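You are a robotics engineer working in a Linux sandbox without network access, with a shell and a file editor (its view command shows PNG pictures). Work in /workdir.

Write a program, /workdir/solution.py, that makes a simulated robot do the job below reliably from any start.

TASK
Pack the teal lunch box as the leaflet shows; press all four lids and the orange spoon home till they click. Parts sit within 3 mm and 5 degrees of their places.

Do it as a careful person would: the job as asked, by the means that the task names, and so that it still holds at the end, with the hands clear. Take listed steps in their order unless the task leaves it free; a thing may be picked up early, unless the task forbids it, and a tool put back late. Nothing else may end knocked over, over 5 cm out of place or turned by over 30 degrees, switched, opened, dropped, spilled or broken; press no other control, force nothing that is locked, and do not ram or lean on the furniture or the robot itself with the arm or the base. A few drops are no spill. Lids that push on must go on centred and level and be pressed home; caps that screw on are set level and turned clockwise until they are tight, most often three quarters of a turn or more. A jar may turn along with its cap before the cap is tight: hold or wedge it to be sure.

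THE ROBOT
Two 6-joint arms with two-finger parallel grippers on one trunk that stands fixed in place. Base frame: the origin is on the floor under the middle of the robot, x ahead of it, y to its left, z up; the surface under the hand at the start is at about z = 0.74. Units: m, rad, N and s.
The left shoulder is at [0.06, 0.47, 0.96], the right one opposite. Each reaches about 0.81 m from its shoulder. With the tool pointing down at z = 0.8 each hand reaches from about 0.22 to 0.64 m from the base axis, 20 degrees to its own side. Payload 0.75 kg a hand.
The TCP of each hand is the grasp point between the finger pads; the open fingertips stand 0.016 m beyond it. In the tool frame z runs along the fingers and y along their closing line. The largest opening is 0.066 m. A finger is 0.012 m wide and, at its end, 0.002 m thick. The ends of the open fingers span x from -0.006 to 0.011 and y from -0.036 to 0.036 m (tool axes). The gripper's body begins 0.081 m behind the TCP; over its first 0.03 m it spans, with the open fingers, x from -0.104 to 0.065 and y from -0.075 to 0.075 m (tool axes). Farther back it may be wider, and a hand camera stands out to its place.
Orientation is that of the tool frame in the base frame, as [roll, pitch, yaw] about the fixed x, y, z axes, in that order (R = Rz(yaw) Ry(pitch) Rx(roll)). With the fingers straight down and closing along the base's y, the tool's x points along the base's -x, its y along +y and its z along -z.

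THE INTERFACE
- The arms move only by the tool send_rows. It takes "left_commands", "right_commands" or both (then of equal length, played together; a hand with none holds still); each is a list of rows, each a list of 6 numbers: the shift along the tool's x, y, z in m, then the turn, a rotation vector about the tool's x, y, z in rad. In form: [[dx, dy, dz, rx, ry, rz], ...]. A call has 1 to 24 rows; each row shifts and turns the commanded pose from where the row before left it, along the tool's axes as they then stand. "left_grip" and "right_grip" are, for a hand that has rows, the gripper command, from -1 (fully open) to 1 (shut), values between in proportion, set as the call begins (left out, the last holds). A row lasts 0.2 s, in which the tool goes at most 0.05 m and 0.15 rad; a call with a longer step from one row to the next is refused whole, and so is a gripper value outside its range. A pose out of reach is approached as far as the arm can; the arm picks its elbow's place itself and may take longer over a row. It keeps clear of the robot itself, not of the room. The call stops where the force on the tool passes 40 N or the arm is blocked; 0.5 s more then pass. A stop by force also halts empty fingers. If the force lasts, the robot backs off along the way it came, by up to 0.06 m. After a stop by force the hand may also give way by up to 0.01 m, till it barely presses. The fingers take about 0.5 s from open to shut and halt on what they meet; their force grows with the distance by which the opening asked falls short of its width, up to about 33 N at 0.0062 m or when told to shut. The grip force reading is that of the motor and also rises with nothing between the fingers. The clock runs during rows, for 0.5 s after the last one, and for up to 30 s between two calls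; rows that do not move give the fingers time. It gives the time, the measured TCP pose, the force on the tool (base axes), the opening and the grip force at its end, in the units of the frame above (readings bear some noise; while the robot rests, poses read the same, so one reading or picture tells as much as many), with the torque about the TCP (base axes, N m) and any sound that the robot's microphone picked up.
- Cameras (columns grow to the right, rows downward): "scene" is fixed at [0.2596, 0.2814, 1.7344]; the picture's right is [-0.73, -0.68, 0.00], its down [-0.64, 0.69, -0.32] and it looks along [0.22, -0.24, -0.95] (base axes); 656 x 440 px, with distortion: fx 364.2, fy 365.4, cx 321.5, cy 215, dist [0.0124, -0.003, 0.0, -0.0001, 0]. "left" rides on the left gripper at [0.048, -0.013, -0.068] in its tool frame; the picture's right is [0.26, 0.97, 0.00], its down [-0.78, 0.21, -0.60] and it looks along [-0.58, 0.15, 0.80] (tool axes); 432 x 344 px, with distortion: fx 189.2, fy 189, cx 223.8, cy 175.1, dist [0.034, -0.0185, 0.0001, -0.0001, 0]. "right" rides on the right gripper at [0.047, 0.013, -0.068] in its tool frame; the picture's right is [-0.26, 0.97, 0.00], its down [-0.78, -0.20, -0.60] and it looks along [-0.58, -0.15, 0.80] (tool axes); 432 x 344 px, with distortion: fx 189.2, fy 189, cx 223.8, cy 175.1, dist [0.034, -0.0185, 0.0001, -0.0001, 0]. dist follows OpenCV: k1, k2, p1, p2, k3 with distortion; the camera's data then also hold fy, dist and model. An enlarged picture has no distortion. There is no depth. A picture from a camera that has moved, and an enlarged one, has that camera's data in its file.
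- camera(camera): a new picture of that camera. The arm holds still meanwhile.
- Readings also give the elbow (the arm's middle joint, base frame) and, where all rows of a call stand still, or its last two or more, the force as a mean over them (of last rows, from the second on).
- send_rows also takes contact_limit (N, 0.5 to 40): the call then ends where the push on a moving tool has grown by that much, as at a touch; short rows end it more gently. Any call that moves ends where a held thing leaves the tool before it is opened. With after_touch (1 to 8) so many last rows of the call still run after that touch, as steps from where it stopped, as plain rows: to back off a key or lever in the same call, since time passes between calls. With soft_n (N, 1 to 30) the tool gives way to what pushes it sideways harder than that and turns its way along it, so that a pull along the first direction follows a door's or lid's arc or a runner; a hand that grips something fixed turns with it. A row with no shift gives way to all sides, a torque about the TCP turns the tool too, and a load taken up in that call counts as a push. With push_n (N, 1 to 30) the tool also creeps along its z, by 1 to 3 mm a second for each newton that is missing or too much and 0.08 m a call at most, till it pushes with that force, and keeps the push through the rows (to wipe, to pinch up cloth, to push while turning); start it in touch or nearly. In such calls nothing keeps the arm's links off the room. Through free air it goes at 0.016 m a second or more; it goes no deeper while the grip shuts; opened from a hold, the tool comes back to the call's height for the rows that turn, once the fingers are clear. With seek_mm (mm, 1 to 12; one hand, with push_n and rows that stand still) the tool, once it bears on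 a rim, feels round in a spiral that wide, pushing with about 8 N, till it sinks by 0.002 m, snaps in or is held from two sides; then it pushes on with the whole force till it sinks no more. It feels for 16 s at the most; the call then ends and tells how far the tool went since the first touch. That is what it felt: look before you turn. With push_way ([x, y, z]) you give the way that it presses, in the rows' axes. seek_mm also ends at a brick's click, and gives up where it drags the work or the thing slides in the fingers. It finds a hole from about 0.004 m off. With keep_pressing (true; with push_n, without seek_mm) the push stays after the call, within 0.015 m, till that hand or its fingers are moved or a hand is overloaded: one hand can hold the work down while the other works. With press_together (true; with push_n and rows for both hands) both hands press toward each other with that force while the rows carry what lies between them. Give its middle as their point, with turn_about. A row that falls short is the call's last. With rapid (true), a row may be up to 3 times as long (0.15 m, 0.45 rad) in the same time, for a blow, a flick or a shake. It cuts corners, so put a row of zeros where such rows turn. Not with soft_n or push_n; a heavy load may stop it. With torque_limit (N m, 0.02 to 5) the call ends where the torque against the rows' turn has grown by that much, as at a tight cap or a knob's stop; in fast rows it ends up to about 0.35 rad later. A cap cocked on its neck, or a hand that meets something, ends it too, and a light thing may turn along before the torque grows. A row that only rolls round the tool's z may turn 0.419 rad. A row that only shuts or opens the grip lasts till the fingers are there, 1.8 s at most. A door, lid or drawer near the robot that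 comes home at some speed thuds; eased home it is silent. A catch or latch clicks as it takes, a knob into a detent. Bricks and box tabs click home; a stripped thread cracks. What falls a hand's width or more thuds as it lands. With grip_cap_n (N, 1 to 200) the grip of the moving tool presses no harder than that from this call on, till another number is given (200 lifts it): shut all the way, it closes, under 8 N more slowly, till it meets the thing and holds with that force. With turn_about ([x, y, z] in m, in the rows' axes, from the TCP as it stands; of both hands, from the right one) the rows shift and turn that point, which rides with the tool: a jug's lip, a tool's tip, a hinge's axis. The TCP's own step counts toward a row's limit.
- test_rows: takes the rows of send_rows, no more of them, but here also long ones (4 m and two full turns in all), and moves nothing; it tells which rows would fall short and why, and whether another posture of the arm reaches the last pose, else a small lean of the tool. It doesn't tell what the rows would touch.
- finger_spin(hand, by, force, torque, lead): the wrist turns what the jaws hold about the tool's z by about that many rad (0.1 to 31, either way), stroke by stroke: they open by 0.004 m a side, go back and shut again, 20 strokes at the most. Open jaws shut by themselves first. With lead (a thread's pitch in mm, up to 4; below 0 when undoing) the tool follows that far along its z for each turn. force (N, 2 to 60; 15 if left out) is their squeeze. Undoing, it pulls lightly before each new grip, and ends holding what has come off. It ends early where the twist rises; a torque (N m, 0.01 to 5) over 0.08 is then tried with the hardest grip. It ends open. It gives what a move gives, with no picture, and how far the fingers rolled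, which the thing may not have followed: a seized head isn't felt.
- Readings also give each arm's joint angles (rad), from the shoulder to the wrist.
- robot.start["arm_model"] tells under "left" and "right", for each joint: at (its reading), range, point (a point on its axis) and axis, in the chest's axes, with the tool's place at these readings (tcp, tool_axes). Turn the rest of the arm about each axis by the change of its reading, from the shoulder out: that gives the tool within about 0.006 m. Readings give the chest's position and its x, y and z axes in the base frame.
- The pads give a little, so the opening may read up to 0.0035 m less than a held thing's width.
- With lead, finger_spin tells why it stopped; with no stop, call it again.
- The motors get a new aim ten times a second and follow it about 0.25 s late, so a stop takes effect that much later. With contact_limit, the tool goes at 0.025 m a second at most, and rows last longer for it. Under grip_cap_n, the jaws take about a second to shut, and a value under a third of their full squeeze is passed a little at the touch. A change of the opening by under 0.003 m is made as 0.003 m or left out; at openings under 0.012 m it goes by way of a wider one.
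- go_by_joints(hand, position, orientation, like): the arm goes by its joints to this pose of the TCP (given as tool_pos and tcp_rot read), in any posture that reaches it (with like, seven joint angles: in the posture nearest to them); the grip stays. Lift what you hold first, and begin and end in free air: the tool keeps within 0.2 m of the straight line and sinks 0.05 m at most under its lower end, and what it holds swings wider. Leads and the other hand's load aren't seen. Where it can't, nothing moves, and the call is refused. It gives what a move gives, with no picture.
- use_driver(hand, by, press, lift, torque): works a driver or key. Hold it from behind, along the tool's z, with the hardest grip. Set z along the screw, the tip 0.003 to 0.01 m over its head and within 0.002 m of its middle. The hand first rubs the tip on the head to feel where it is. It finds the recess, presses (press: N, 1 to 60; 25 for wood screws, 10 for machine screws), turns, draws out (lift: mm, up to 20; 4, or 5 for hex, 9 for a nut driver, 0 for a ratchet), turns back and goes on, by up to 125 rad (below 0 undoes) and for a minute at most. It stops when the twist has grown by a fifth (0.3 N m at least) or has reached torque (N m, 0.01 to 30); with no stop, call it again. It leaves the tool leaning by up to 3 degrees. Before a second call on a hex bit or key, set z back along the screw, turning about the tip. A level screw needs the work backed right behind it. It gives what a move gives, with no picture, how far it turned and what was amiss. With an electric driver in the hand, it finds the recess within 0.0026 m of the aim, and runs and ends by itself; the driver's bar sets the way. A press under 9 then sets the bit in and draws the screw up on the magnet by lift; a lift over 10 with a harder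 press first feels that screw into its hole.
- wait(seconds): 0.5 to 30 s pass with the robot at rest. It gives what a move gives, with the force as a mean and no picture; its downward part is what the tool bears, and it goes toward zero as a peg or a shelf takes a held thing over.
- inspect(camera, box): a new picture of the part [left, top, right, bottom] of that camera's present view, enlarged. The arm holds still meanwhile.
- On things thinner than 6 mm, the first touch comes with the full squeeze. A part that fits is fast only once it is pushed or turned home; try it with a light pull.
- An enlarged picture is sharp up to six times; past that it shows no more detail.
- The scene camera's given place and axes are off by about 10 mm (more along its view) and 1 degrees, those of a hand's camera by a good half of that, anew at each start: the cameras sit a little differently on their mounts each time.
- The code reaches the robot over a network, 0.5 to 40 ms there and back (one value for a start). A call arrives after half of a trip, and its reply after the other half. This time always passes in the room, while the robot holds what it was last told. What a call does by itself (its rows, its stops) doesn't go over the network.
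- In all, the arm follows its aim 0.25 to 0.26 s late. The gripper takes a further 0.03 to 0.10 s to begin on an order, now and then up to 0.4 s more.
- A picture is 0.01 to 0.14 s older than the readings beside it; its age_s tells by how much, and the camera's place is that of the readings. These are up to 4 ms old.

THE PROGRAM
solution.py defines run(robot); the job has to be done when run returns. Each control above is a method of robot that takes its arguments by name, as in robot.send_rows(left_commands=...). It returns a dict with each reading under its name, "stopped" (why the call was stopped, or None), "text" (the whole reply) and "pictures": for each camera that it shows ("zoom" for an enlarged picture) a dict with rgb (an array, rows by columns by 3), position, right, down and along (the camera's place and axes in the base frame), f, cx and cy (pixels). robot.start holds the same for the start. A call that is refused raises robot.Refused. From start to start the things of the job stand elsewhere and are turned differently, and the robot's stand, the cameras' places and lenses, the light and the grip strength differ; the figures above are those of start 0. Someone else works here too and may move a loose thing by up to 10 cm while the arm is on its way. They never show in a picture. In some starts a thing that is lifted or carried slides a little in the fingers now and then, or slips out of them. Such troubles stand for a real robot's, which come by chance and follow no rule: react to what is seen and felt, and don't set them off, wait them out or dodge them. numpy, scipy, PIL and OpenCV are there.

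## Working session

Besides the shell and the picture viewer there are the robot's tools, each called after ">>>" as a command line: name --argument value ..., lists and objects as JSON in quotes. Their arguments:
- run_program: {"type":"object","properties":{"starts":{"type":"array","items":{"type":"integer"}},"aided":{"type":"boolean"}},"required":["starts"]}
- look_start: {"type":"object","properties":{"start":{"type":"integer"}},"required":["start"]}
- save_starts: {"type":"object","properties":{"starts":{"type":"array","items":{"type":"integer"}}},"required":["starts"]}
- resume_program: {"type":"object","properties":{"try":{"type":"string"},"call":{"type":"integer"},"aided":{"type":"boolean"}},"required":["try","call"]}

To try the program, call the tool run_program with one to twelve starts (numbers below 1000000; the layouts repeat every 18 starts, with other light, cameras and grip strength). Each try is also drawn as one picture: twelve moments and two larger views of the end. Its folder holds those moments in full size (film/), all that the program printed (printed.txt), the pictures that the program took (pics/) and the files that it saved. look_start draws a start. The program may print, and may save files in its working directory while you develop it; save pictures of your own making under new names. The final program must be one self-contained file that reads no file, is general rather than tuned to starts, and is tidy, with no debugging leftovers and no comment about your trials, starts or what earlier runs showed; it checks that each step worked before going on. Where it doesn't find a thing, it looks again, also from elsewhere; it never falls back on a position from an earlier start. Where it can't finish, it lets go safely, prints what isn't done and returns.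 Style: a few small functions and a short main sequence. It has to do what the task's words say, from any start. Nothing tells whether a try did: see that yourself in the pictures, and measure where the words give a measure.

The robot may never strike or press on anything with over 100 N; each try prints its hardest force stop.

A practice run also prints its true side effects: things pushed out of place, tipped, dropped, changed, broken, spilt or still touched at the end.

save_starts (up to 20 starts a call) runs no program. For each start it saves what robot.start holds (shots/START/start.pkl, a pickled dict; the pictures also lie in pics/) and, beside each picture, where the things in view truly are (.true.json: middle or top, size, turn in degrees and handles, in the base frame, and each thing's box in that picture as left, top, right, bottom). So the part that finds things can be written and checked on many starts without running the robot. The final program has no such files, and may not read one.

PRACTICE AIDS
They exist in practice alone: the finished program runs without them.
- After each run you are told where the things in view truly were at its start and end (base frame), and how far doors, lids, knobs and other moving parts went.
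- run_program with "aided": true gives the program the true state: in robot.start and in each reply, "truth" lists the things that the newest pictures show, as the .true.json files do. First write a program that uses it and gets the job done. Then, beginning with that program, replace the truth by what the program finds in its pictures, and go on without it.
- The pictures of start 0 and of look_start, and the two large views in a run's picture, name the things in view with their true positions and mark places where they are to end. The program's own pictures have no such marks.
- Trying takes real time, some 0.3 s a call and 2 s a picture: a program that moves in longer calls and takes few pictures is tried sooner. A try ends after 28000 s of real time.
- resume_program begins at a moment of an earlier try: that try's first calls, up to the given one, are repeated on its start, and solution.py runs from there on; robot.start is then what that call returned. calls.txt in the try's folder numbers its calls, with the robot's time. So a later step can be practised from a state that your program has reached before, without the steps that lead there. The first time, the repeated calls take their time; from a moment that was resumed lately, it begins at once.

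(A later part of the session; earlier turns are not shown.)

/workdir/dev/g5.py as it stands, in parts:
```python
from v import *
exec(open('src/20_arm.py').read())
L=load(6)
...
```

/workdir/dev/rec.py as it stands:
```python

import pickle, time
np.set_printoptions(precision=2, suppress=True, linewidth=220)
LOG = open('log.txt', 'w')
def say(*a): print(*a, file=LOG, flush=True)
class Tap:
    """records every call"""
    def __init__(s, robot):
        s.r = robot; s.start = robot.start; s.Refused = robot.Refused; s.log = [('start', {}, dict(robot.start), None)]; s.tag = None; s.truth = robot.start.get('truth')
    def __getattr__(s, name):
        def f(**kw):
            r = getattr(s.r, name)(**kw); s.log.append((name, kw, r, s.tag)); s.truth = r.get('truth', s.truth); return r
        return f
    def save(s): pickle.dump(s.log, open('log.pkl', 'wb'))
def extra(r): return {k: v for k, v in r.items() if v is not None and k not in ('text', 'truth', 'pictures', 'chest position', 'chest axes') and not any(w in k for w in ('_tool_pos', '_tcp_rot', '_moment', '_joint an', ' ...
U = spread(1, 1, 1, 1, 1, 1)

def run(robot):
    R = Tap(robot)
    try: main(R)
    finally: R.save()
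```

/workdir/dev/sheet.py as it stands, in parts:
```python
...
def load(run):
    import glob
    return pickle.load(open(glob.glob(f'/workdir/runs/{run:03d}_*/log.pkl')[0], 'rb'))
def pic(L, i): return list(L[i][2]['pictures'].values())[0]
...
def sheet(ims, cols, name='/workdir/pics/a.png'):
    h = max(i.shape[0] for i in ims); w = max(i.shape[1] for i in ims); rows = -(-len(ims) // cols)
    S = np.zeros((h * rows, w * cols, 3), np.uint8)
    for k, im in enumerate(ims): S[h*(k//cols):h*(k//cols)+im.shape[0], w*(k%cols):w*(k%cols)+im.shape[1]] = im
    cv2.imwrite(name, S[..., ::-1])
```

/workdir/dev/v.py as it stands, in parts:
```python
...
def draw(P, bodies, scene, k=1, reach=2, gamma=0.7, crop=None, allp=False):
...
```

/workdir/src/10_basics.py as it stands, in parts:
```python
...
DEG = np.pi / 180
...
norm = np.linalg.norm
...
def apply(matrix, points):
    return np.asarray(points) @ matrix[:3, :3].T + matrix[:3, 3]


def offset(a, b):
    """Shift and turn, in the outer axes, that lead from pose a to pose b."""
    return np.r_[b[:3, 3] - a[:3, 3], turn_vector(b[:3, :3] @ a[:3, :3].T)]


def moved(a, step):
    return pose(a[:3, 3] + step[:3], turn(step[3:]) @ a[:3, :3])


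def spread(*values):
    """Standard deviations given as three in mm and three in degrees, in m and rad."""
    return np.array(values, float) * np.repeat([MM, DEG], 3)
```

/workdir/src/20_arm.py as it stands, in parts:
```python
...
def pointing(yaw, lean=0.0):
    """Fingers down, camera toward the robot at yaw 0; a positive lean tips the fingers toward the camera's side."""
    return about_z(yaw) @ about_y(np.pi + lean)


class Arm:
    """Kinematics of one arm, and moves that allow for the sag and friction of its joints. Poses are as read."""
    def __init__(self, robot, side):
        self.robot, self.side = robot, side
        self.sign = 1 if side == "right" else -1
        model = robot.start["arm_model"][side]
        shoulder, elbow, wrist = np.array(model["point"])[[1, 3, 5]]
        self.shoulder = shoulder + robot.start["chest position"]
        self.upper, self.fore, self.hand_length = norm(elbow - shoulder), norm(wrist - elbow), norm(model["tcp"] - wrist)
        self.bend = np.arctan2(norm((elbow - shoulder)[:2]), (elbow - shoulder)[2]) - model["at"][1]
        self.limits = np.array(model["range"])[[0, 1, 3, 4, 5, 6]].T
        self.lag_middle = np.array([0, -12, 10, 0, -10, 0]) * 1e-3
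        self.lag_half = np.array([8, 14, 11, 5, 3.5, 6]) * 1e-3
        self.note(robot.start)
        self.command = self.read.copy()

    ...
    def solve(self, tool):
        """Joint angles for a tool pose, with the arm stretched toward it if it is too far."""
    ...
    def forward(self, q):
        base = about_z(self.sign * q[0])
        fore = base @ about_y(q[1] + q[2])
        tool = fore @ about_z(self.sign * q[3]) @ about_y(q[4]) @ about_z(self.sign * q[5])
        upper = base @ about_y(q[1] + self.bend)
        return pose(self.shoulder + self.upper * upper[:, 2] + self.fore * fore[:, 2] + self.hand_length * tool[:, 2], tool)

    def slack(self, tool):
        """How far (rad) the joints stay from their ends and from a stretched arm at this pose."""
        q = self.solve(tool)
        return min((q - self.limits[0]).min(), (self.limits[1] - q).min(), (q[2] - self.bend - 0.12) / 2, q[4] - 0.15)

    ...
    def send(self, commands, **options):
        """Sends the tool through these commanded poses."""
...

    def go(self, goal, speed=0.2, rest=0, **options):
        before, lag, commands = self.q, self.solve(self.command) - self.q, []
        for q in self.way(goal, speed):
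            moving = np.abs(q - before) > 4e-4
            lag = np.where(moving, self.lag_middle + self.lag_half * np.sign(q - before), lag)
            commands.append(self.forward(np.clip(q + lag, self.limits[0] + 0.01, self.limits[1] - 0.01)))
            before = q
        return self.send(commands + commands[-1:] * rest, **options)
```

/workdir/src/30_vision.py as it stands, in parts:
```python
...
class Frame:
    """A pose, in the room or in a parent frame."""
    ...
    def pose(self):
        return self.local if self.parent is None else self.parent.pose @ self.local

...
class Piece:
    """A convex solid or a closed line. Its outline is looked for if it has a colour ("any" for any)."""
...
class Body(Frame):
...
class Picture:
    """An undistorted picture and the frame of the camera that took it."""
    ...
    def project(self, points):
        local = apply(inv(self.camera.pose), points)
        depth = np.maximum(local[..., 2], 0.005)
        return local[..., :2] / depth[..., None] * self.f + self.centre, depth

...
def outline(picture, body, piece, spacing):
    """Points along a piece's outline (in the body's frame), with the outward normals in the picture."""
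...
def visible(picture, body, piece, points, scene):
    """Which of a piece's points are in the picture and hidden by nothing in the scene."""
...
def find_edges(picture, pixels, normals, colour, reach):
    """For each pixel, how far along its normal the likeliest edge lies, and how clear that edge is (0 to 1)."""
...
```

View /workdir/pics/a.png

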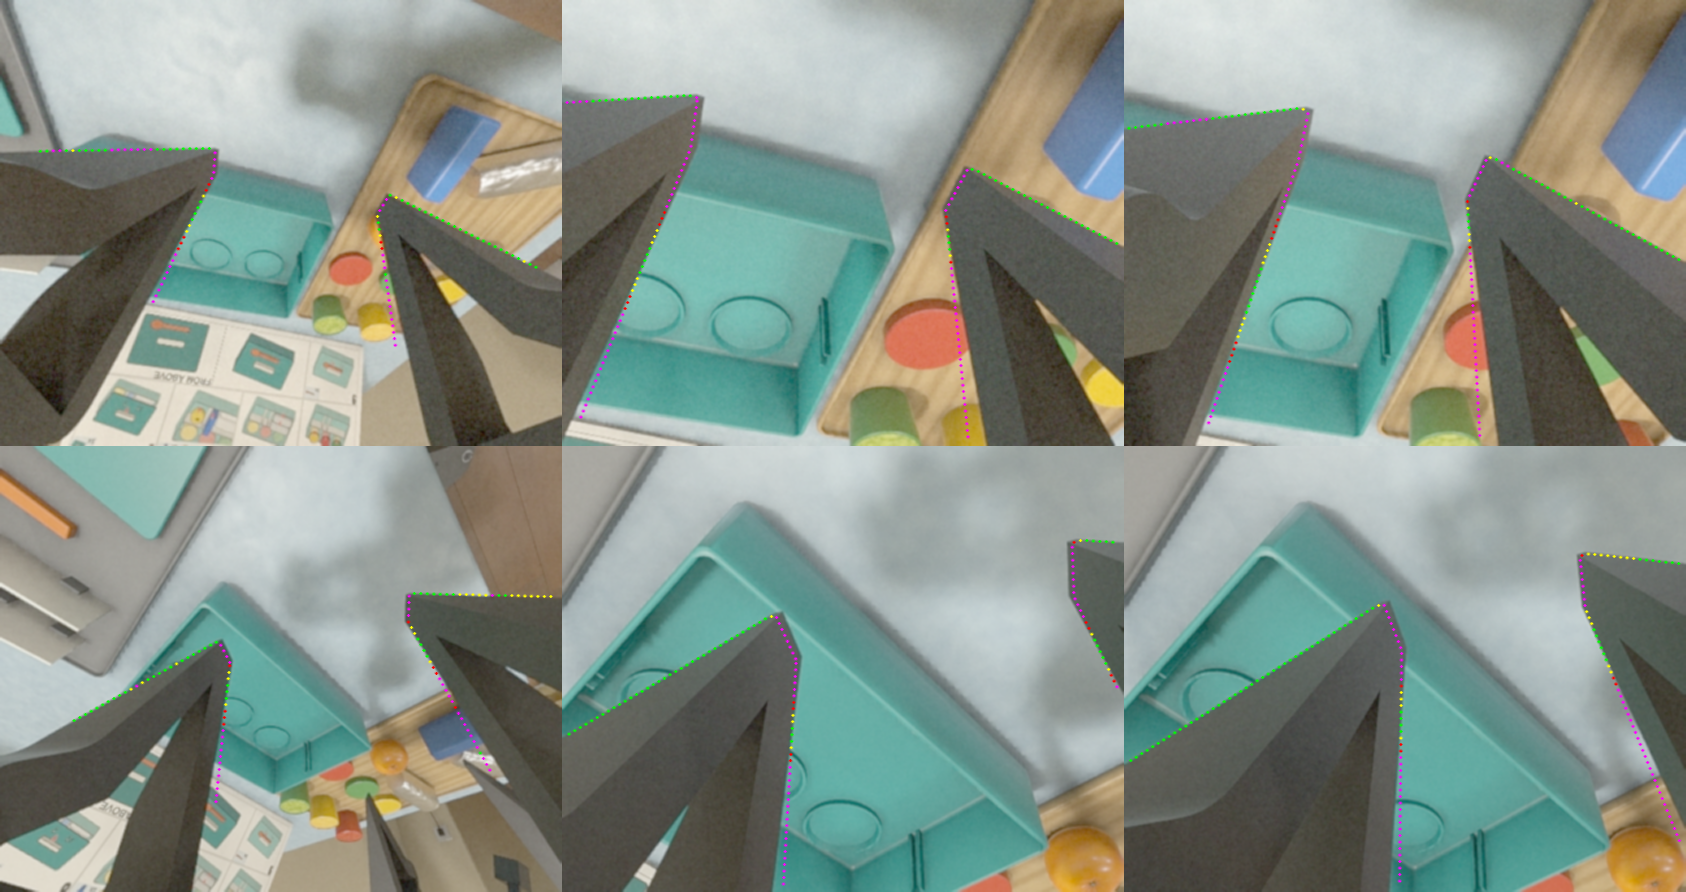

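```bash
cd /workdir; cat > dev/g9.py <<'EOF'
from v import *
from scipy.optimize import least_squares
U=spread(1,1,1,1,1,1)
sets=pickle.load(open('dev/fingersets.pkl','rb'))
old=colour_map
import v
def cm(rgb,c):
    if c!='black': return old(rgb,c)
    return np.clip(3.2-0.75*np.log(rgb.max(2)+5),-1,2).astype(np.float32)*1.6
v.colour_map=cm
def finger(g,s,H=34):
    def sec(h): return [[x,s*y,16-h] for x in (g['xa']-g['sa']*h,g['xb']+g['sb']*h) for y in (g['ki']*h+g['y0'],g['y0']+g['t0']+g['ko']*h)]
    return [Piece(sec(0)+sec(H),'black'),Piece([[x,s*y,16-H+z] for x in (-20,20) for y in (-1,22) for z in (1,-10)])]
g=dict(xa=-1.5,xb=8.2,sa=.33,sb=.235,ki=.078,t0=1.5,ko=.45,y0=0)
cams=[Frame(m.copy()) for h,m,it in sets]
V=[[(Picture(d,c),Body('f',None,pose((0,s*w/2,0))),s) for d,w in it for s in (1,-1)] for c,(h,m,it) in zip(cams,sets)]
keys=['xa','xb','sa','sb','ki','ko','t0','y0']
for reach in (20,14,10,8,6,4,3,2,2):
    # Gauss-Newton over shape and cameras
    n=len(keys); H=np.zeros((n+6*len(cams),)*2); G=np.zeros(len(H)); allm=[]
    for ci,(c,vs) in enumerate(zip(cams,V)):
        W=1/spread(3.5,3.5,3.5,.5,.5,.5)**2; sl=slice(n+6*ci,n+6*ci+6); H[sl,sl]+=np.diag(W); G[sl]+=W*offset(sets[ci][1],c.local)
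        for P,b,s in vs:
            b.pieces=finger(g,s); pc=b.pieces[0]; pts,nr=outline(P,b,pc,4); a,c2,sh=OUTLINE_TRACE
            seen=visible(P,b,pc,pts,[b]); px=P.project(apply(b.pose,pts[seen]))[0]; d,cl=find_edges(P,px,nr[seen],'black',reach); e=px+nr[seen]*d[:,None]
            def res(g): p=finger(g,s)[0].points; return ((P.project(apply(b.pose,((1-sh)*p[a]+sh*p[c2])[seen]))[0]-e)*nr[seen]).sum(1)
            m=res(g); J=[(res({**g,k:g[k]+1e-3})-m)/1e-3 for k in keys]; c0=c.local
            for k in range(6): c.local=moved(c0,np.eye(6)[k]*1e-5); J.append((res(g)-m)/1e-5)
            c.local=c0; J=np.array(J).T; sc=max(.5,reach*.5); w=cl/(1+(m/sc)**2)**2/max(1,sc)**2*.3; idx=np.r_[:n,sl.start:sl.stop]
            H[np.ix_(idx,idx)]+=J.T@(J*w[:,None]); G[idx]+=J.T@(w*m); allm+=list(m[cl>0])
    pri=dict(xa=(-1.5,1),xb=(8.2,1),sa=(.43,.1),sb=(.235,.05),ki=(.078,.05),ko=(.45,.05),t0=(1.5,.3),y0=(0,.5))
    for i,k in enumerate(keys): H[i,i]+=1/pri[k][1]**2; G[i]+=(g[k]-pri[k][0])/pri[k][1]**2
    st=-np.linalg.solve(H,G)
    for i,k in enumerate(keys): g[k]+=st[i]
    for ci,c in enumerate(cams): c.local=moved(c.local,st[n+6*ci:][:6])
    print(reach,len(allm),np.median(np.abs(allm)).round(2),{k:round(float(x),3) for k,x in g.items()})
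D=np.array([offset(s[1],c.local)/U for s,c in zip(sets,cams)]); print(D[:6]); print(D[2::2].mean(0),D[2::2].std(0)); print(D[3::2].mean(0),D[3::2].std(0))
ims=[]
for ci,k in ((0,2),(1,2),(1,10),(4,0),(7,0),(20,0)):
    bs=[V[ci][k][1],V[ci][k+1][1]]; ims.append(draw(V[ci][k][0],bs,bs,1.2,gamma=.45))
sheet(ims,3)
EOF
./p < dev/g9.py
```

```text
20 2885 6.65 {'xa': -1.186, 'xb': 8.221, 'sa': 0.375, 'sb': 0.227, 'ki': 0.097, 't0': 1.511, 'ko': 0.45, 'y0': 0.112}
14 2900 3.03 {'xa': -0.991, 'xb': 8.325, 'sa': 0.36, 'sb': 0.215, 'ki': 0.097, 't0': 1.501, 'ko': 0.443, 'y0': 0.052}
10 2758 1.17 {'xa': -1.053, 'xb': 8.45, 'sa': 0.347, 'sb': 0.208, 'ki': 0.092, 't0': 1.492, 'ko': 0.439, 'y0': 0.053}
8 2702 0.65 {'xa': -1.039, 'xb': 8.497, 'sa': 0.338, 'sb': 0.207, 'ki': 0.087, 't0': 1.494, 'ko': 0.436, 'y0': 0.082}
6 2662 0.45 {'xa': -1.019, 'xb': 8.55, 'sa': 0.337, 'sb': 0.206, 'ki': 0.086, 't0': 1.484, 'ko': 0.434, 'y0': 0.101}
4 2599 0.34 {'xa': -1.049, 'xb': 8.558, 'sa': 0.34, 'sb': 0.205, 'ki': 0.088, 't0': 1.491, 'ko': 0.434, 'y0': 0.098}
3 2576 0.26 {'xa': -1.059, 'xb': 8.578, 'sa': 0.34, 'sb': 0.205, 'ki': 0.088, 't0': 1.495, 'ko': 0.434, 'y0': 0.099}
2 2523 0.2 {'xa': -1.047, 'xb': 8.594, 'sa': 0.341, 'sb': 0.205, 'ki': 0.088, 't0': 1.521, 'ko': 0.431, 'y0': 0.101}
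2 2525 0.16 {'xa': -1.04, 'xb': 8.592, 'sa': 0.341, 'sb': 0.206, 'ki': 0.088, 't0': 1.537, 'ko': 0.428, 'y0': 0.098}
[[-5.26 -2.56 -0.75  0.35  0.19 -0.46]
 [-1.81 -5.43  7.4   0.24 -0.19 -0.81]
 [-5.89  1.42  4.89  0.33 -0.09 -0.62]
 [ 0.63  0.3  -5.09  0.11 -0.12 -0.06]
 [ 0.4   0.93  4.98  0.19  0.14 -0.2 ]
 [-0.13 -1.9   5.21 -0.13  0.1   0.31]]
[-0.17 -0.66  0.7   0.07  0.   -0.08] [3.37 1.59 2.28 0.16 0.08 0.23]
[-0.01 -0.14 -0.04 -0.04 -0.    0.09] [2.75 2.88 3.43 0.12 0.06 0.2 ]
```

View /workdir/pics/a.png

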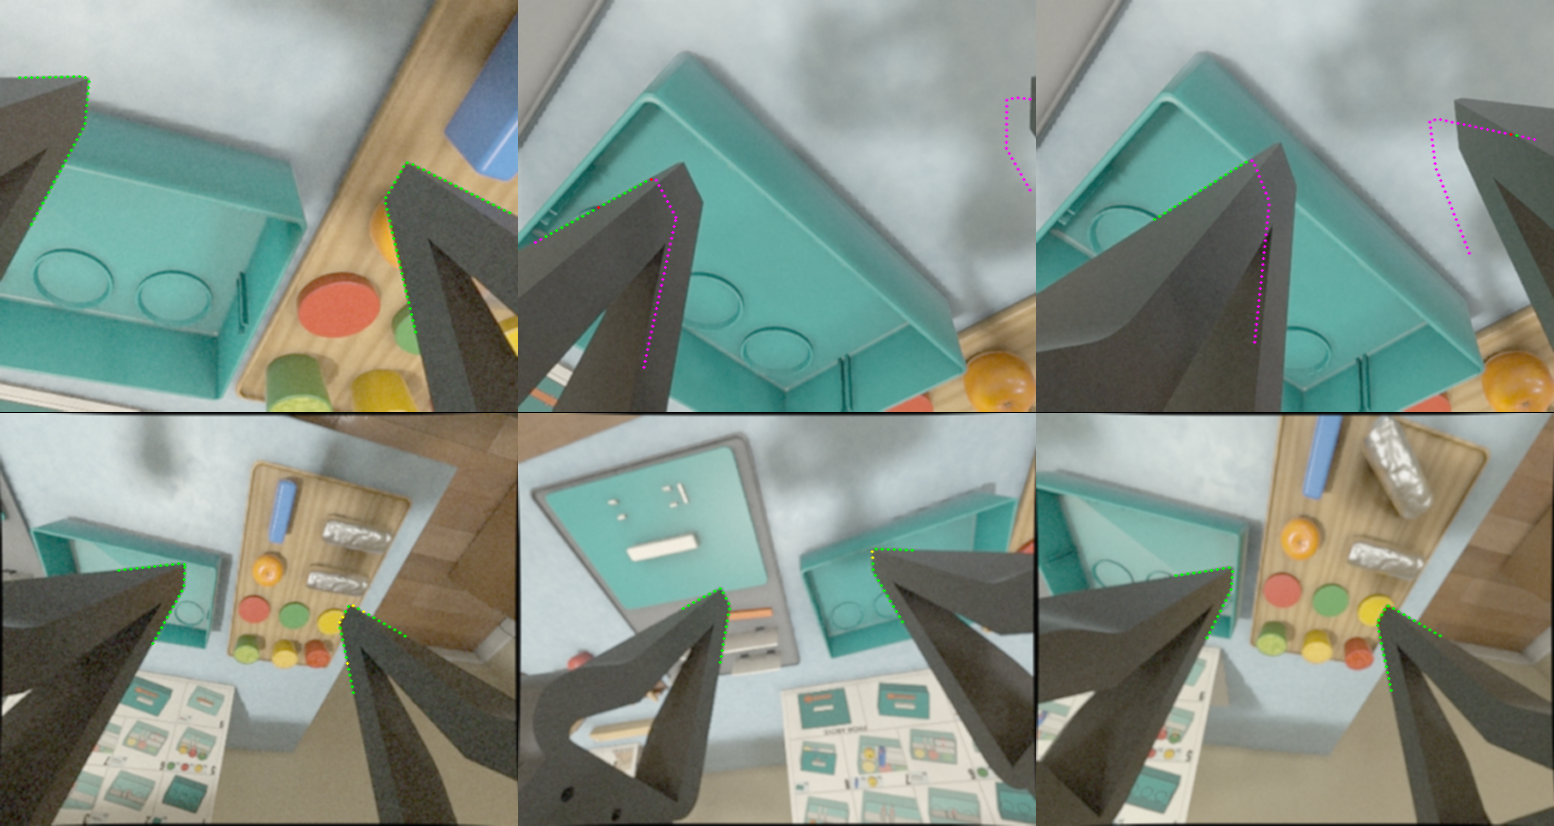

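```bash
cd /workdir
python3 - <<'EOF'
s=open('src/20_arm.py').read()
s=s.replace('''        self.lag_middle = np.array([0, -12, 10, 0, -10, 0]) * 1e-3
        self.lag_half = np.array([8, 14, 11, 5, 3.5, 6]) * 1e-3
''','''        self.lag_falling = np.array([-6, -25, -2, -6, -13, -6]) * 1e-3
        self.lag_rising = np.array([6, 0, 18, 6, -5, 6]) * 1e-3
''')
i=s.index('    def go(self')
s=s[:i]+'''    def go(self, goal, speed=0.2, rest=0, learn=True, **options):
        """One move toward goal. Each joint is led by the lag that it last showed when turning that way."""
        start, before, commands = self.q, self.q, []
        lag, way = self.solve(self.command) - self.q, np.zeros(6)
        for q in self.way(goal, speed):
            way = np.where(np.abs(q - before) > 6e-4, np.sign(q - before), way)
            lag = np.select([way > 0, way < 0], [self.lag_rising, self.lag_falling], lag)
            commands.append(self.forward(np.clip(q + lag, self.limits[0] + 0.01, self.limits[1] - 0.01)))
            before = np.where(np.abs(q - before) > 6e-4, q, before)
        self.send(commands + commands[-1:] * rest, **options)
        if learn and not self.reply["stopped"]:
            self.learn(way * (np.abs(self.q - start) > 8e-4), np.abs(self.q - start)[:5].max() > 0.06)

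    def learn(self, way, far):
        lag = self.solve(self.command) - self.q
        change = np.select([way > 0, way < 0], [lag - self.lag_rising, lag - self.lag_falling], 0)
        self.lag_rising = np.maximum(self.lag_rising + change * (far | (way > 0)), lag)
        self.lag_falling = np.minimum(self.lag_falling + change * (far | (way < 0)), lag)
'''
open('src/20_arm.py','w').write(s)
EOF
cat > dev/e5.py <<'EOF'
def main(R):
    l, r = Arm(R, 'left'), Arm(R, 'right')
    def go(a, T, **k):
        if a.slack(T) < 0.04: say('skip', T[:3, 3], a.slack(T)); return False
        q0 = a.q; a.go(T, **k); R.log[-1] = R.log[-1][:3] + (dict(side=a.side, cmd=a.command.copy(), goal=T, q0=q0),); return True
    def P(p, yaw, lean=0): return pose(p, pointing(yaw * DEG, lean * DEG))
    def shot(a, box=(0, 0, 432, 344)): R.inspect(camera=a.side, box=[int(b) for b in box])
    rng = np.random.default_rng(0)
    go(r, P((0.32, -0.33, 0.95), 0))
    go(l, P((0.45, 0.15, 0.97), -20, -20))
    for T in (P((0.60, 0.12, 0.95), -15, -55), P((0.60, 0.05, 0.95), -15, -55)):
        go(l, T); say('leaflet', len(R.log)); shot(l)
        for i in range(2):
            for j in range(3): shot(l, (60 + 104 * j, 10 + 83 * i, 164 + 104 * j, 93 + 83 * i))
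    go(l, P((0.45, 0.15, 0.97), -20, -20))
    for T in (P((0.38, 0.08, 0.86), -90, 5), P((0.45, 0.30, 0.86), -170, 10)):
        go(l, T)
        for i in range(8):
            G = moved(T, rng.normal(size=6) * spread(3, 3, 3, 1, 1, 1) + [0, 0, -0.03 * (i % 4 == 3), 0, 0, 0]); es = []
            for k in range(4):
                go(l, G, speed=0.08); e = offset(G, l.read) / U; es.append('%.1f/%.2f' % (norm(e[:3]), norm(e[3:])))
            say(i, *es, (l.lag_falling * 1000).round(), (l.lag_rising * 1000).round())
    for p, yaw in (((0.33, 0.06), 0), ((0.34, 0.12), -90)):
        go(l, P((*p, 0.86), yaw), left_grip=1); go(l, P((*p, 0.775), yaw), speed=0.1); go(l, P((*p, 0.748), yaw), speed=0.03, learn=False, rest=2)
        C = l.command; say('press', len(R.log), l.read[:3, 3])
        for d in ((0,0,0,0,0,0),(0,0,-10,0,0,0),(0,0,-20,0,0,0),(8,0,-20,0,0,0),(-8,0,-20,0,0,0),(0,8,-20,0,0,0),(0,-8,-20,0,0,0),(0,0,-20,2,0,0),(0,0,-20,-2,0,0),(0,0,-20,0,2,0),(0,0,-20,0,-2,0),(0,0,-20,0,0,3),(0,0,-20,0,0,-3),(0,0,-10,0,0,0)):
            l.send([moved(C, np.array(d) * U)] * 4); R.log[-1] = R.log[-1][:3] + (dict(side='left', cmd=l.command.copy(), press=1),)
            say(d, offset(C, l.read) / U, l.reply.get('left_mean force'), l.reply['stopped'])
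        go(l, P((*p, 0.86), yaw), learn=False)
    say(l.reply['text']); say(l.reply.keys())
EOF
cat src/10_basics.py src/20_arm.py dev/rec.py dev/e5.py > solution.py
```

```text
(no output)
```

>>> run_program --starts '[12]' --aided true

```text
start 12: the program ran to its end; ended at 121 s after 122 calls; force stops 2, the hardest at 47 N; side effects: none; picture: runs/009_start12/film.png
truly, at the start (base frame, m): teal lunch box middle [0.475, 0.045, 0.769], turned -90.0 degrees; long divider middle [0.502, -0.233, 0.767], turned -87.0 degrees; short divider middle [0.555, -0.17, 0.767], turned -87.0 degrees; short divider middle [0.562, -0.289, 0.767], turned -87.0 degrees; green guacamole pot middle [0.576, 0.226, 0.764], turned 0.0 degrees; red salsa pot middle [0.577, 0.378, 0.764], turned 0.0 degrees; yellow queso pot middle [0.576, 0.302, 0.764], turned 0.0 degrees; foil burrito middle [0.424, 0.341, 0.762], turned -83.0 degrees; foil burrito middle [0.312, 0.321, 0.762], turned 120.0 degrees; blue ice pack middle [0.321, 0.236, 0.766], turned 0.0 degrees; mandarin middle [0.408, 0.235, 0.762], turned 0.0 degrees; green pot lid middle [0.492, 0.303, 0.749], turned 0.0 degrees; red pot lid middle [0.492, 0.227, 0.749], turned 0.0 degrees; yellow pot lid middle [0.493, 0.379, 0.749], turned 0.0 degrees; lunch box lid middle [0.339, -0.243, 0.757], turned -87.0 degrees; orange spoon middle [0.458, -0.236, 0.749], turned -87.0 degrees
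truly, at the end (base frame, m): teal lunch box middle [0.475, 0.045, 0.769], turned -90.0 degrees; long divider middle [0.502, -0.233, 0.767], turned -87.0 degrees; short divider middle [0.555, -0.17, 0.767], turned -87.0 degrees; short divider middle [0.562, -0.289, 0.767], turned -87.0 degrees; green guacamole pot middle [0.576, 0.226, 0.764], turned 0.0 degrees; red salsa pot middle [0.577, 0.378, 0.764], turned 0.0 degrees; yellow queso pot middle [0.576, 0.302, 0.764], turned 0.0 degrees; foil burrito middle [0.424, 0.341, 0.762], turned -83.0 degrees; foil burrito middle [0.312, 0.321, 0.762], turned 120.0 degrees; blue ice pack middle [0.321, 0.236, 0.766], turned 0.0 degrees; mandarin middle [0.408, 0.235, 0.762], turned 0.0 degrees; green pot lid middle [0.492, 0.303, 0.749], turned 0.0 degrees; red pot lid middle [0.492, 0.227, 0.749], turned 0.0 degrees; yellow pot lid middle [0.493, 0.379, 0.749], turned 0.0 degrees; lunch box lid middle [0.339, -0.243, 0.757], turned -87.0 degrees; orange spoon middle [0.458, -0.236, 0.749], turned -87.0 degrees
```

```bash
cd /workdir; cat runs/009*/log.txt | cut -c1-1200
```

```text
leaflet 4
leaflet 12
0 3.2/0.33 2.7/0.36 0.9/0.12 0.9/0.19 [ -5. -30.   3.  -4. -12.  -2.] [ 5. -0. 25.  2. -7.  7.]
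1 1.0/0.28 1.0/0.10 0.2/0.10 3.3/0.88 [ -6. -28.  -2.  -4. -11.   1.] [ 5.  1. 16.  5. -4.  7.]
2 1.8/0.29 2.0/0.54 1.7/0.57 1.4/0.35 [ -8. -26.  -1.   1.  -7.  -7.] [ 5.  2. 17.  1. -5.  0.]
3 1.1/0.35 2.0/0.07 2.4/0.14 1.5/0.24 [ -7. -26.  -2.  -4.  -8.  -4.] [ 4.  2. 18. -1. -4.  4.]
4 2.4/0.35 1.1/0.16 0.9/0.33 1.6/0.24 [ -6. -24.  11.  -1. -15.  -3.] [ 5. -5. 14.  3. -1.  6.]
5 4.0/0.82 1.3/0.29 1.2/0.37 1.2/0.30 [ -7. -23.  -0.  -1.  -8.  -5.] [ 5. -5. 14.  3.  2.  5.]
6 1.3/0.23 1.5/0.37 1.2/0.19 1.5/0.16 [ -7. -24.   6.  -2.  -7.  -2.] [ 4. -5. 17.  2. -7.  4.]
7 5.1/0.70 2.1/0.17 2.0/0.44 0.9/0.26 [ -4. -17.   1.  -1. -12.  -8.] [ 5.  3. 14.  2. -7. -1.]
0 0.7/0.48 1.5/0.31 0.8/0.14 0.2/0.13 [ -6. -19.  -6. -12.  -6.   3.] [  4.   6.  17. -12.  -4.  10.]
1 0.7/0.26 0.6/0.38 0.6/0.33 1.2/0.24 [ -7. -18.  -9. -11.  -4.  -2.] [ 5.  7. 15. -7.  0. 10.]
2 0.7/0.10 2.1/0.42 1.5/0.40 0.9/0.32 [ -8. -18.  -6. -13.  -3.  -5.] [ 5.  7. 11. -8. -3. 14.]
3 0.7/0.43 1.1/0.34 0.9/0.38 1.0/0.21 [ -7. -16.  -3. -18.  -7.  -3.] [ 6.  5. 10. -9. -7. 18.]
4 1.5/0.25 1.5/0.78 1.9/0.84 0.4/0.89 [-11. -16.  -8. -12.  -2.  -4.] [ 0.  5.  5. -6. -1.  5.]
5 1.4/0.14 0.4/0.32 1.1/0.29 2.2/0.10 [-11. -18.  -2. -14. -13.   2.] [  1.   4.  15. -12.  -9.   5.]
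6 1.2/0.58 0.8/0.47 2.3/0.59 1.7/0.59 [-10. -15.  -5. -14.  -6.   2.] [  4.   6.  11. -14.  -4.   4.]
7 2.3/0.34 1.9/0.40 1.9/0.33 1.7/0.10 [-10. -12.  -7. -15.  -4.  -0.] [  1.   5.  10. -12.  -4.   4.]
press 90 [0.33 0.06 0.76]
(0, 0, 0, 0, 0, 0) [ 3.92 -3.17 13.24 -0.2  -0.39  0.08] [-3.23, 5.47, 17.82] None
(0, 0, -10, 0, 0, 0) [ 4.02 -3.17 13.14 -0.2  -0.51  0.08] [-7.73, 13.11, 29.41] None
(0, 0, -20, 0, 0, 0) [ 4.92 -2.17 13.44 -0.14 -0.57  0.08] [-10.0, 18.38, 36.98] stopped in row 3 (left hand): the force on the tool passed its limit at 47 N (the readings are from after the stop); the commanded pose is now the measured one
(8, 0, -20, 0, 0, 0) [ 9.22 -2.97 15.34 -0.37 -0.68  0.08] [-2.67, 2.91, 1.01] None
(-8, 0, -20, 0, 0, 0) [ 6.42 -2.37 13.74 -0.54 -1.08  0.77] [4.57, -3.63, 1.51] None
(0, 8, -20, 0, 0, 0) [ 4.72  0.03 13.44 -0.66 -0.97  0.08] [3.05, -4.44, 0.77] None
(0, -8, -20, 0, 0, 0) [ 5.42 -8.87 16.74 -0.26 -0.8   0.08] [-1.61, 3.34, 0.69] None
(0, 0, -20, 2, 0, 0) [ 4.32 -2.17 16.84  1.76 -0.4   0.06] [-1.55, 2.66, 0.63] None
(0, 0, -20, -2, 0, 0) [ 3.52 -4.57 13.54 -2.03 -0.67 -0.03] [1.02, -1.03, 4.53] None
(0, 0, -20, 0, 2, 0) [ 1.22 -3.17 16.14 -0.42  1.61 -0.09] [-2.35, 3.06, 1.14] None
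(0, 0, -20, 0, -2, 0) [ 7.12 -2.67 13.84  0.04 -2.4   0.2 ] [1.49, -1.15, 3.74] None
(0, 0, -20, 0, 0, 3) [ 2.62 -2.77 13.74 -0.42 -0.46  2.78] [-1.02, 1.57, 0.28] None
(0, 0, -20, 0, 0, -3) [ 2.62 -3.17 14.94 -0.38 -0.39 -2.61] [-1.42, 1.6, 0.67] None
(0, 0, -10, 0, 0, 0) [ 1.22 -0.57 15.14  0.44  0.06 -0.22] [0.77, -1.13, -1.88] None
press 108 [0.34 0.12 0.76]
(0, 0, 0, 0, 0, 0) [ 0.9  -2.78 43.53 -0.32 -0.09 -0.02] [-9.37, 11.04, 19.18] None
(0, 0, -10, 0, 0, 0) [ 0.8  -2.78 43.63 -0.32  0.02 -0.02] [-12.81, 16.01, 31.67] stopped in row 4 (left hand): the force on the tool passed its limit at 40 N (the readings are from after the stop); the commanded pose is now the measured one
(0, 0, -20, 0, 0, 0) [ 0.9  -2.88 43.53 -0.43 -0.1  -0.02] [-5.79, 8.36, 17.67] None
(8, 0, -20, 0, 0, 0) [ 1.1  -2.88 43.43 -0.2   0.31 -0.54] [-11.13, 11.65, 20.68] None
(-8, 0, -20, 0, 0, 0) [ 0.8  -2.68 43.53 -0.89 -0.63  0.27] [-2.35, 5.07, 17.16] None
(0, 8, -20, 0, 0, 0) [ 1.1  -2.48 43.53 -1.17 -0.68 -0.13] [-2.67, 1.63, 15.46] None
(0, -8, -20, 0, 0, 0) [ 1.7  -3.18 43.33  0.31  0.42  0.15] [-11.15, 15.46, 23.51] None
(0, 0, -20, 2, 0, 0) [ 1.4  -3.38 43.33  1.29 -0.09 -0.43] [-7.58, 8.0, 16.08] None
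(0, 0, -20, -2, 0, 0) [ 1.8  -2.58 43.53 -2.09 -0.11  0.15] [-6.25, 8.65, 21.48] None
(0, 0, -20, 0, 2, 0) [ 2.8  -3.08 43.53 -0.61  1.62 -0.14] [-5.15, 8.18, 15.71] None
(0, 0, -20, 0, -2, 0) [ 2.   -3.08 43.43 -0.19 -1.88 -0.03] [-6.67, 7.65, 20.32] None
(0, 0, -20, 0, 0, 3) [ 2.4  -2.88 43.53 -0.69 -1.04  2.39] [-3.92, 6.44, 13.92] None
(0, 0, -20, 0, 0, -3) [ 3.   -3.08 43.63 -0.73 -0.66 -3.  ] [-4.2, 6.68, 13.39] None
(0, 0, -10, 0, 0, 0) [ 0.9  -1.68 43.73 -0.32  0.02 -0.25] [-0.72, 1.38, 0.47] None
time: 121.0
left_tool_pos: [0.3411, 0.117, 0.8766]
left_tcp_rot: [-3.131, -0.002, 1.568]
left_force: [-0.4, -0.2, -2.1]
left_moment: [0.01, 0.01, -0.01]
left_grip_width: 0.0
left_grip_force: 0.1
left_joint angles: [0.895, 0.442, 0.0, 1.576, 0.007, 1.133, -0.684]
left_elbow: [0.1739, 0.328, 1.2062]
right_tool_pos: [0.3183, -0.3346, 0.9513]
right_tcp_rot: [3.129, 0.016, 3.14]
right_force: [-0.1, 0.1, 0.1]
right_moment: [-0.02, -0.01, 0.0]
right_grip_width: 0.0659
right_grip_force: 0.1
right_joint angles: [0.48, -0.162, 0.0, 2.124, 0.005, 1.161, 0.478]
right_elbow: [0.0692, -0.4649, 1.2661]
left joints allow a turn about the tool's z of: [2.269, -3.665]
chest position: [-0.0001, -0.0, 0.9597]
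chest axes: [[1.0, 0.0, 0.0], [0.0, 1.0, 0.0], [0.0, 0.0, 1.0]]
stops so far: 2, the hardest at 47 N
dict_keys(['stopped', 'text', 'time', 'left_tool_pos', 'left_tcp_rot', 'left_force', 'left_moment', 'left_grip_width', 'left_grip_force', 'left_joint angles', 'left_elbow', 'right_tool_pos', 'right_tcp_rot', 'right_force', 'right_moment', 'right_grip_width', 'right_grip_force', 'right_joint angles', 'right_elbow', "left joints allow a turn about the tool's z of", 'chest position', 'chest axes', 'stops so far', 'truth', 'pictures'])
```

```bash
cd /workdir; cat > dev/k.py <<'EOF'
from v import *
exec(open('/workdir/src/20_arm.py').read())
class Fake:
    def __init__(s,start): s.start=start
def rd(r,h): return pose(r[h+'_tool_pos'],Rotation.from_euler('xyz',r[h+'_tcp_rot']).as_matrix())
U=spread(1,1,1,1,1,1)
EOF
./p <<'EOF'
from k import *
np.set_printoptions(precision=1,suppress=True,linewidth=200,formatter={'float':lambda x:'%6.1f'%x})
L=load(9); a=Arm(Fake(L[0][2]),'left'); pq=pc=None
for i,(n,kw,r,t) in enumerate(L):
    if n!='send_rows' or not t or t['side']!='left': continue
    q=a.solve(rd(r,'left')); c=a.solve(t['cmd'])
    if 22<i<52: print(i,len(kw['left_commands']),'dc',(c-pc)*1e3,'dq',(q-pq)*1e3,'lag',(c-q)*1e3, 'j',(np.array(r['left_joint angles'])[[0,1,3,4,5,6]]-q)*1e3)
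    pq,pc=q,c
EOF
```

```text
23 1 dc [  -0.5   30.1  -19.7   -0.0    0.8   -0.9] dq [   0.6    4.3  -11.5   -0.5    3.0    0.3] lag [   4.3   -0.3    3.1    2.1   -6.9   -6.4] j [   0.1    0.0    2.0   -0.7   -1.2   -0.5]
24 1 dc [ -12.7  -29.2   19.7    0.4   -4.0   -1.2] dq [  -3.3    0.0   -1.9    2.6    1.2   -6.0] lag [  -5.2  -29.6   24.8   -0.1  -12.1   -1.6] j [   0.4   -2.0    2.0   -1.2   -1.4   -1.5]
25 1 dc [ -12.2  -14.3   38.3   12.3  -46.3  -17.1] dq [ -10.9  -16.0   42.9    7.1  -47.8  -11.2] lag [  -6.5  -27.9   20.2    5.1  -10.6   -7.5] j [   0.3   -0.0    1.1    0.7    1.4   -0.3]
26 1 dc [  -1.3   29.3  -21.7    3.0    5.2   -5.9] dq [  -1.3   -0.1    0.8    3.4   -2.0   -4.3] lag [  -6.4    1.5   -2.3    4.7   -3.4   -9.2] j [   0.6   -0.9    2.3   -0.8   -1.6   -0.0]
27 1 dc [   0.1    1.8   -5.4   -0.4    3.4   -1.6] dq [  -0.5    2.1   -6.0    0.0    3.9   -0.7] lag [  -5.9    1.2   -1.6    4.3   -3.9  -10.2] j [   1.1   -0.0    1.3   -0.8   -2.4   -1.4]
28 1 dc [   0.5   -0.3   22.5   -0.4   -0.4   -1.0] dq [  -0.8    1.5    4.7    4.0    5.7  -11.7] lag [  -4.6   -0.6   16.2   -0.2  -10.0    0.5] j [  -0.2    0.5    1.7   -1.8   -2.2    0.3]
29 1 dc [  34.1  -35.3   13.5  -12.7   -9.0   35.4] dq [  25.0   -6.8    8.7   -6.6   -9.2   27.0] lag [   4.5  -29.1   20.9   -6.2   -9.8    9.0] j [  -1.1    0.3    1.9   -0.2   -0.0   -0.7]
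30 1 dc [ -11.7   -1.2    4.7   -2.0    6.8    2.0] dq [   1.0   -4.4    5.5   -8.7    7.8   10.5] lag [  -8.2  -25.9   20.2    0.6  -10.9    0.4] j [  -0.1    0.7   -0.6   -0.5    0.2   -1.2]
31 1 dc [  -1.8   30.3  -22.5   10.9   -7.0   -8.5] dq [  -1.5    1.7   -1.9    4.9  -11.2   -0.8] lag [  -8.4    2.7   -0.5    6.6   -6.7   -7.2] j [  -0.6   -1.0    1.3   -0.4   -0.6   -0.3]
32 1 dc [  -0.3    1.5   21.8    1.8    4.2   -7.7] dq [  -2.0    2.0    4.2    7.0    2.4   -7.8] lag [  -6.8    2.2   17.1    1.4   -4.9   -7.1] j [   0.4    1.0    1.1   -1.4   -1.0   -0.6]
33 2 dc [  -8.1   64.1  -42.0  -31.3  -14.8   21.8] dq [ -10.5   63.2  -21.8  -24.7  -14.5    6.4] lag [  -4.4    3.1   -3.1   -5.2   -5.1    8.3] j [  -0.1    0.8    1.9   -1.6   -2.5    0.0]
34 1 dc [  17.1    0.9   -2.5   -5.7    3.3    7.8] dq [   8.3    2.1   -3.6   -6.6    2.0   12.2] lag [   4.4    1.9   -2.0   -4.2   -3.8    3.9] j [   0.6    1.7   -1.5    0.0    0.5   -0.2]
35 1 dc [ -13.0  -28.1   17.6    0.9   -0.4   -7.6] dq [   0.9   -0.5   -0.5   -0.1    0.9   -1.2] lag [  -9.5  -25.7   16.1   -3.2   -5.1   -2.6] j [   1.7    1.2   -1.0    0.1    1.6    1.0]
36 1 dc [  -5.1   -0.7    1.6    1.0   -1.4   -3.2] dq [  -7.1   -0.3   -0.0   -1.4    1.8   -1.7] lag [  -7.4  -26.2   17.7   -0.8   -8.2   -4.0] j [  -0.2    1.5   -0.9   -0.5   -0.1   -1.3]
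37 2 dc [  -7.3  -49.4  -30.6   31.0   32.3  -25.7] dq [ -10.2  -48.8  -12.7   27.1   24.5  -24.8] lag [  -4.5  -26.8   -0.3    3.1   -0.5   -5.0] j [   1.0   -0.7    0.8   -1.6   -1.7   -0.5]
38 1 dc [  11.8   -0.7   19.6    3.9    3.3   -0.9] dq [   0.8   -3.5    5.0    6.6    3.4   -3.0] lag [   6.5  -24.0   14.4    0.5   -0.5   -2.9] j [   0.2    0.8    0.8    0.9   -2.0   -0.5]
39 1 dc [   2.1   28.7  -17.9   -7.3   -0.1    8.8] dq [   3.3    1.2   -1.6   -5.7    2.4   -0.1] lag [   5.3    3.5   -1.9   -1.1   -3.0    6.0] j [   0.9    1.6   -0.6   -0.4    1.5   -0.4]
40 1 dc [ -11.0    1.6   -1.6    4.7   -7.7    2.2] dq [  -0.2    9.8  -14.3    0.2    4.7    2.5] lag [  -5.6   -4.6   10.8    3.4  -15.4    5.7] j [   1.1    0.8    1.7   -0.6   -2.1    0.1]
41 1 dc [  22.1   -0.3   -6.3   -6.7   47.0   14.0] dq [  11.7   -1.0    1.5   -1.9   39.4   14.2] lag [   4.8   -4.0    3.0   -1.4   -7.8    5.5] j [  -0.6    1.8   -1.7   -0.7    0.5   -0.1]
42 1 dc [  -0.5    0.6   -7.7   -0.3  -14.9   -0.2] dq [   0.4    1.3   -5.2   -2.0  -15.0    2.6] lag [   3.9   -4.7    0.5    0.2   -7.7    2.7] j [   1.0    0.5    1.5    0.2   -0.5   -0.7]
43 1 dc [ -10.4  -20.0   -2.5    4.8    7.7   -8.4] dq [   0.2   -1.7   -2.0    1.0    1.9   -2.2] lag [  -6.7  -23.0   -0.0    4.0   -1.8   -3.5] j [   0.8    2.1   -1.5    0.3    1.6   -0.5]
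44 1 dc [  -1.1   19.3   -0.5    0.7    5.9   -0.6] dq [  -1.0    0.9   -1.9    1.9    2.4    0.5] lag [  -6.9   -4.5    1.3    2.7    1.6   -4.5] j [  -0.2    1.3    0.4    0.3   -0.8   -0.9]
45 1 dc [  20.7  -20.4   -4.8  -34.4   10.6   47.2] dq [  10.9   -0.8   -9.2  -31.6   19.1   38.4] lag [   3.0  -24.1    5.7   -0.1   -6.9    4.3] j [  -0.1    2.1   -0.4   -1.1    1.0   -1.3]
46 1 dc [ -11.6   -1.1   14.5    4.2   -9.3  -10.0] dq [  -0.7   -0.9    2.6    0.2  -10.1   -4.4] lag [  -8.0  -24.3   17.6    3.9   -6.1   -1.3] j [   0.5    1.0   -0.0    0.7    0.2    0.1]
47 1 dc [  -1.1   -0.2    3.1    1.1    1.6    8.8] dq [  -2.3   -0.8    0.3    2.9    6.2    3.9] lag [  -6.9  -23.6   20.4    2.1  -10.8    3.6] j [   0.8    1.8   -0.3   -1.2   -0.1    1.2]
48 1 dc [  11.0   19.8    2.9   -3.9   -4.7   -5.6] dq [   0.0    1.3    6.8    0.3   -8.9   -0.4] lag [   4.1   -5.1   16.5   -2.2   -6.5   -1.6] j [   0.8    0.6    1.9   -1.5   -0.2   -0.5]
49 2 dc [ -44.1   49.3   14.0   57.7  -62.3  -42.5] dq [ -35.7   38.6   16.6   50.5  -63.0  -36.3] lag [  -4.3    5.5   13.9    5.1   -5.8   -7.8] j [  -0.5    2.0   -0.6   -1.0   -0.2   -0.1]
50 1 dc [  13.5   10.7  -13.4    3.0    0.8   -6.1] dq [   4.1   12.9   -1.0    5.6   -1.5   -6.1] lag [   5.0    3.3    1.4    2.4   -3.6   -7.8] j [   0.4    0.1    0.3   -1.7   -0.7   -0.0]
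51 1 dc [ -10.9  -19.2   -1.7   -4.3    2.2   -0.0] dq [   0.9   -0.0   -1.5   -2.6    6.0   -2.2] lag [  -6.7  -15.8    1.3    0.7   -7.3   -5.6] j [  -0.5    0.1    1.8   -0.1    0.3   -0.8]
```

```bash
cd /workdir; cat > dev/e6.py <<'EOF'
def main(R):
    l, r = Arm(R, 'left'), Arm(R, 'right')
    def P(p, yaw, lean=0): return pose(p, pointing(yaw * DEG, lean * DEG))
    np.set_printoptions(formatter={'float':lambda x:'%6.1f'%x})
    T = P((0.38, 0.08, 0.88), -90, 5); l.go(T); q0 = l.solve(T)
    def to(dq, n=1, rest=0, tag=''):
        c = l.solve(l.command); t = l.reply['time']; q = l.q; g = q0 + np.array(dq) * 1e-3
        l.send([l.forward(c + (g - c) * k / n) for k in list(range(1, n + 1)) + [n] * rest])
        R.log[-1] = R.log[-1][:3] + (dict(side='left', cmd=l.command.copy(), tag=tag),)
        say(tag, '%.1f' % (l.reply['time'] - t), 'dq', (l.q - q) * 1e3, 'lag', (l.solve(l.command) - l.q) * 1e3)
    s = np.array([1, 1, -1, 1, 1, 1.]); mid = np.array([0, -12, 10, 0, -8, 0.]); half = np.array([6, 15, 11, 5, 4, 6.])
    to(mid - s * (half + 20), 2)
    for k in range(14): to(mid + s * (half - 15 + 2 * k), tag='A')
    for k in range(8): to(mid + s * (half + 11 + 6 * k), tag='B')
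    for n, rest in ((1, 0), (3, 0), (8, 0), (3, 3)):
        for k in range(4):
            to(mid - s * (half + 15), 1, tag='back'); to(mid + s * half, n, rest, tag='C%d' % n)
    to(mid + s * half, 1, 10, tag='wait')
    rng = np.random.default_rng(0)
    for k in range(6):
        to(mid + rng.normal(size=6) * 20, 1, tag='back')
        amp = [1.5, -1.25, 1.0, -0.8, 0.6, -0.45, 0.3, -0.15, 0]
        l.send([l.forward(q0 + (mid + s * half * a * 1.2) * 1e-3) for a in amp]); say('D', 'lag', (l.solve(l.command) - l.q) * 1e3)
EOF
cat src/10_basics.py src/20_arm.py dev/rec.py dev/e6.py > solution.py; ./p <<'EOF'
from v import *
L=load(9); sheet([pic(L,4)['rgb'],pic(L,12)['rgb']],2)
EOF
```

```text
(no output)
```

>>> run_program --starts '[12]' --aided true

```text
start 12: the program ran to its end; ended at 76 s after 69 calls; force stops 0; side effects: none; picture: runs/010_start12/film.png
truly, at the start (base frame, m): teal lunch box middle [0.475, 0.045, 0.769], turned -90.0 degrees; long divider middle [0.502, -0.233, 0.767], turned -87.0 degrees; short divider middle [0.555, -0.17, 0.767], turned -87.0 degrees; short divider middle [0.562, -0.289, 0.767], turned -87.0 degrees; green guacamole pot middle [0.576, 0.226, 0.764], turned 0.0 degrees; red salsa pot middle [0.577, 0.378, 0.764], turned 0.0 degrees; yellow queso pot middle [0.576, 0.302, 0.764], turned 0.0 degrees; foil burrito middle [0.424, 0.341, 0.762], turned -83.0 degrees; foil burrito middle [0.312, 0.321, 0.762], turned 120.0 degrees; blue ice pack middle [0.321, 0.236, 0.766], turned 0.0 degrees; mandarin middle [0.408, 0.235, 0.762], turned 0.0 degrees; green pot lid middle [0.492, 0.303, 0.749], turned 0.0 degrees; red pot lid middle [0.492, 0.227, 0.749], turned 0.0 degrees; yellow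 pot lid middle [0.493, 0.379, 0.749], turned 0.0 degrees; lunch box lid middle [0.339, -0.243, 0.757], turned -87.0 degrees; orange spoon middle [0.458, -0.236, 0.749], turned -87.0 degrees
truly, at the end (base frame, m): teal lunch box middle [0.475, 0.045, 0.769], turned -90.0 degrees; long divider middle [0.502, -0.233, 0.767], turned -87.0 degrees; short divider middle [0.555, -0.17, 0.767], turned -87.0 degrees; short divider middle [0.562, -0.289, 0.767], turned -87.0 degrees; green guacamole pot middle [0.576, 0.226, 0.764], turned 0.0 degrees; red salsa pot middle [0.577, 0.378, 0.764], turned 0.0 degrees; yellow queso pot middle [0.576, 0.302, 0.764], turned 0.0 degrees; foil burrito middle [0.424, 0.341, 0.762], turned -83.0 degrees; foil burrito middle [0.312, 0.321, 0.762], turned 120.0 degrees; blue ice pack middle [0.321, 0.236, 0.766], turned 0.0 degrees; mandarin middle [0.408, 0.235, 0.762], turned 0.0 degrees; green pot lid middle [0.492, 0.303, 0.749], turned 0.0 degrees; red pot lid middle [0.492, 0.227, 0.749], turned 0.0 degrees; yellow pot lid middle [0.493, 0.379, 0.749], turned 0.0 degrees; lunch box lid middle [0.339, -0.243, 0.757], turned -87.0 degrees; orange spoon middle [0.458, -0.236, 0.749], turned -87.0 degrees
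```

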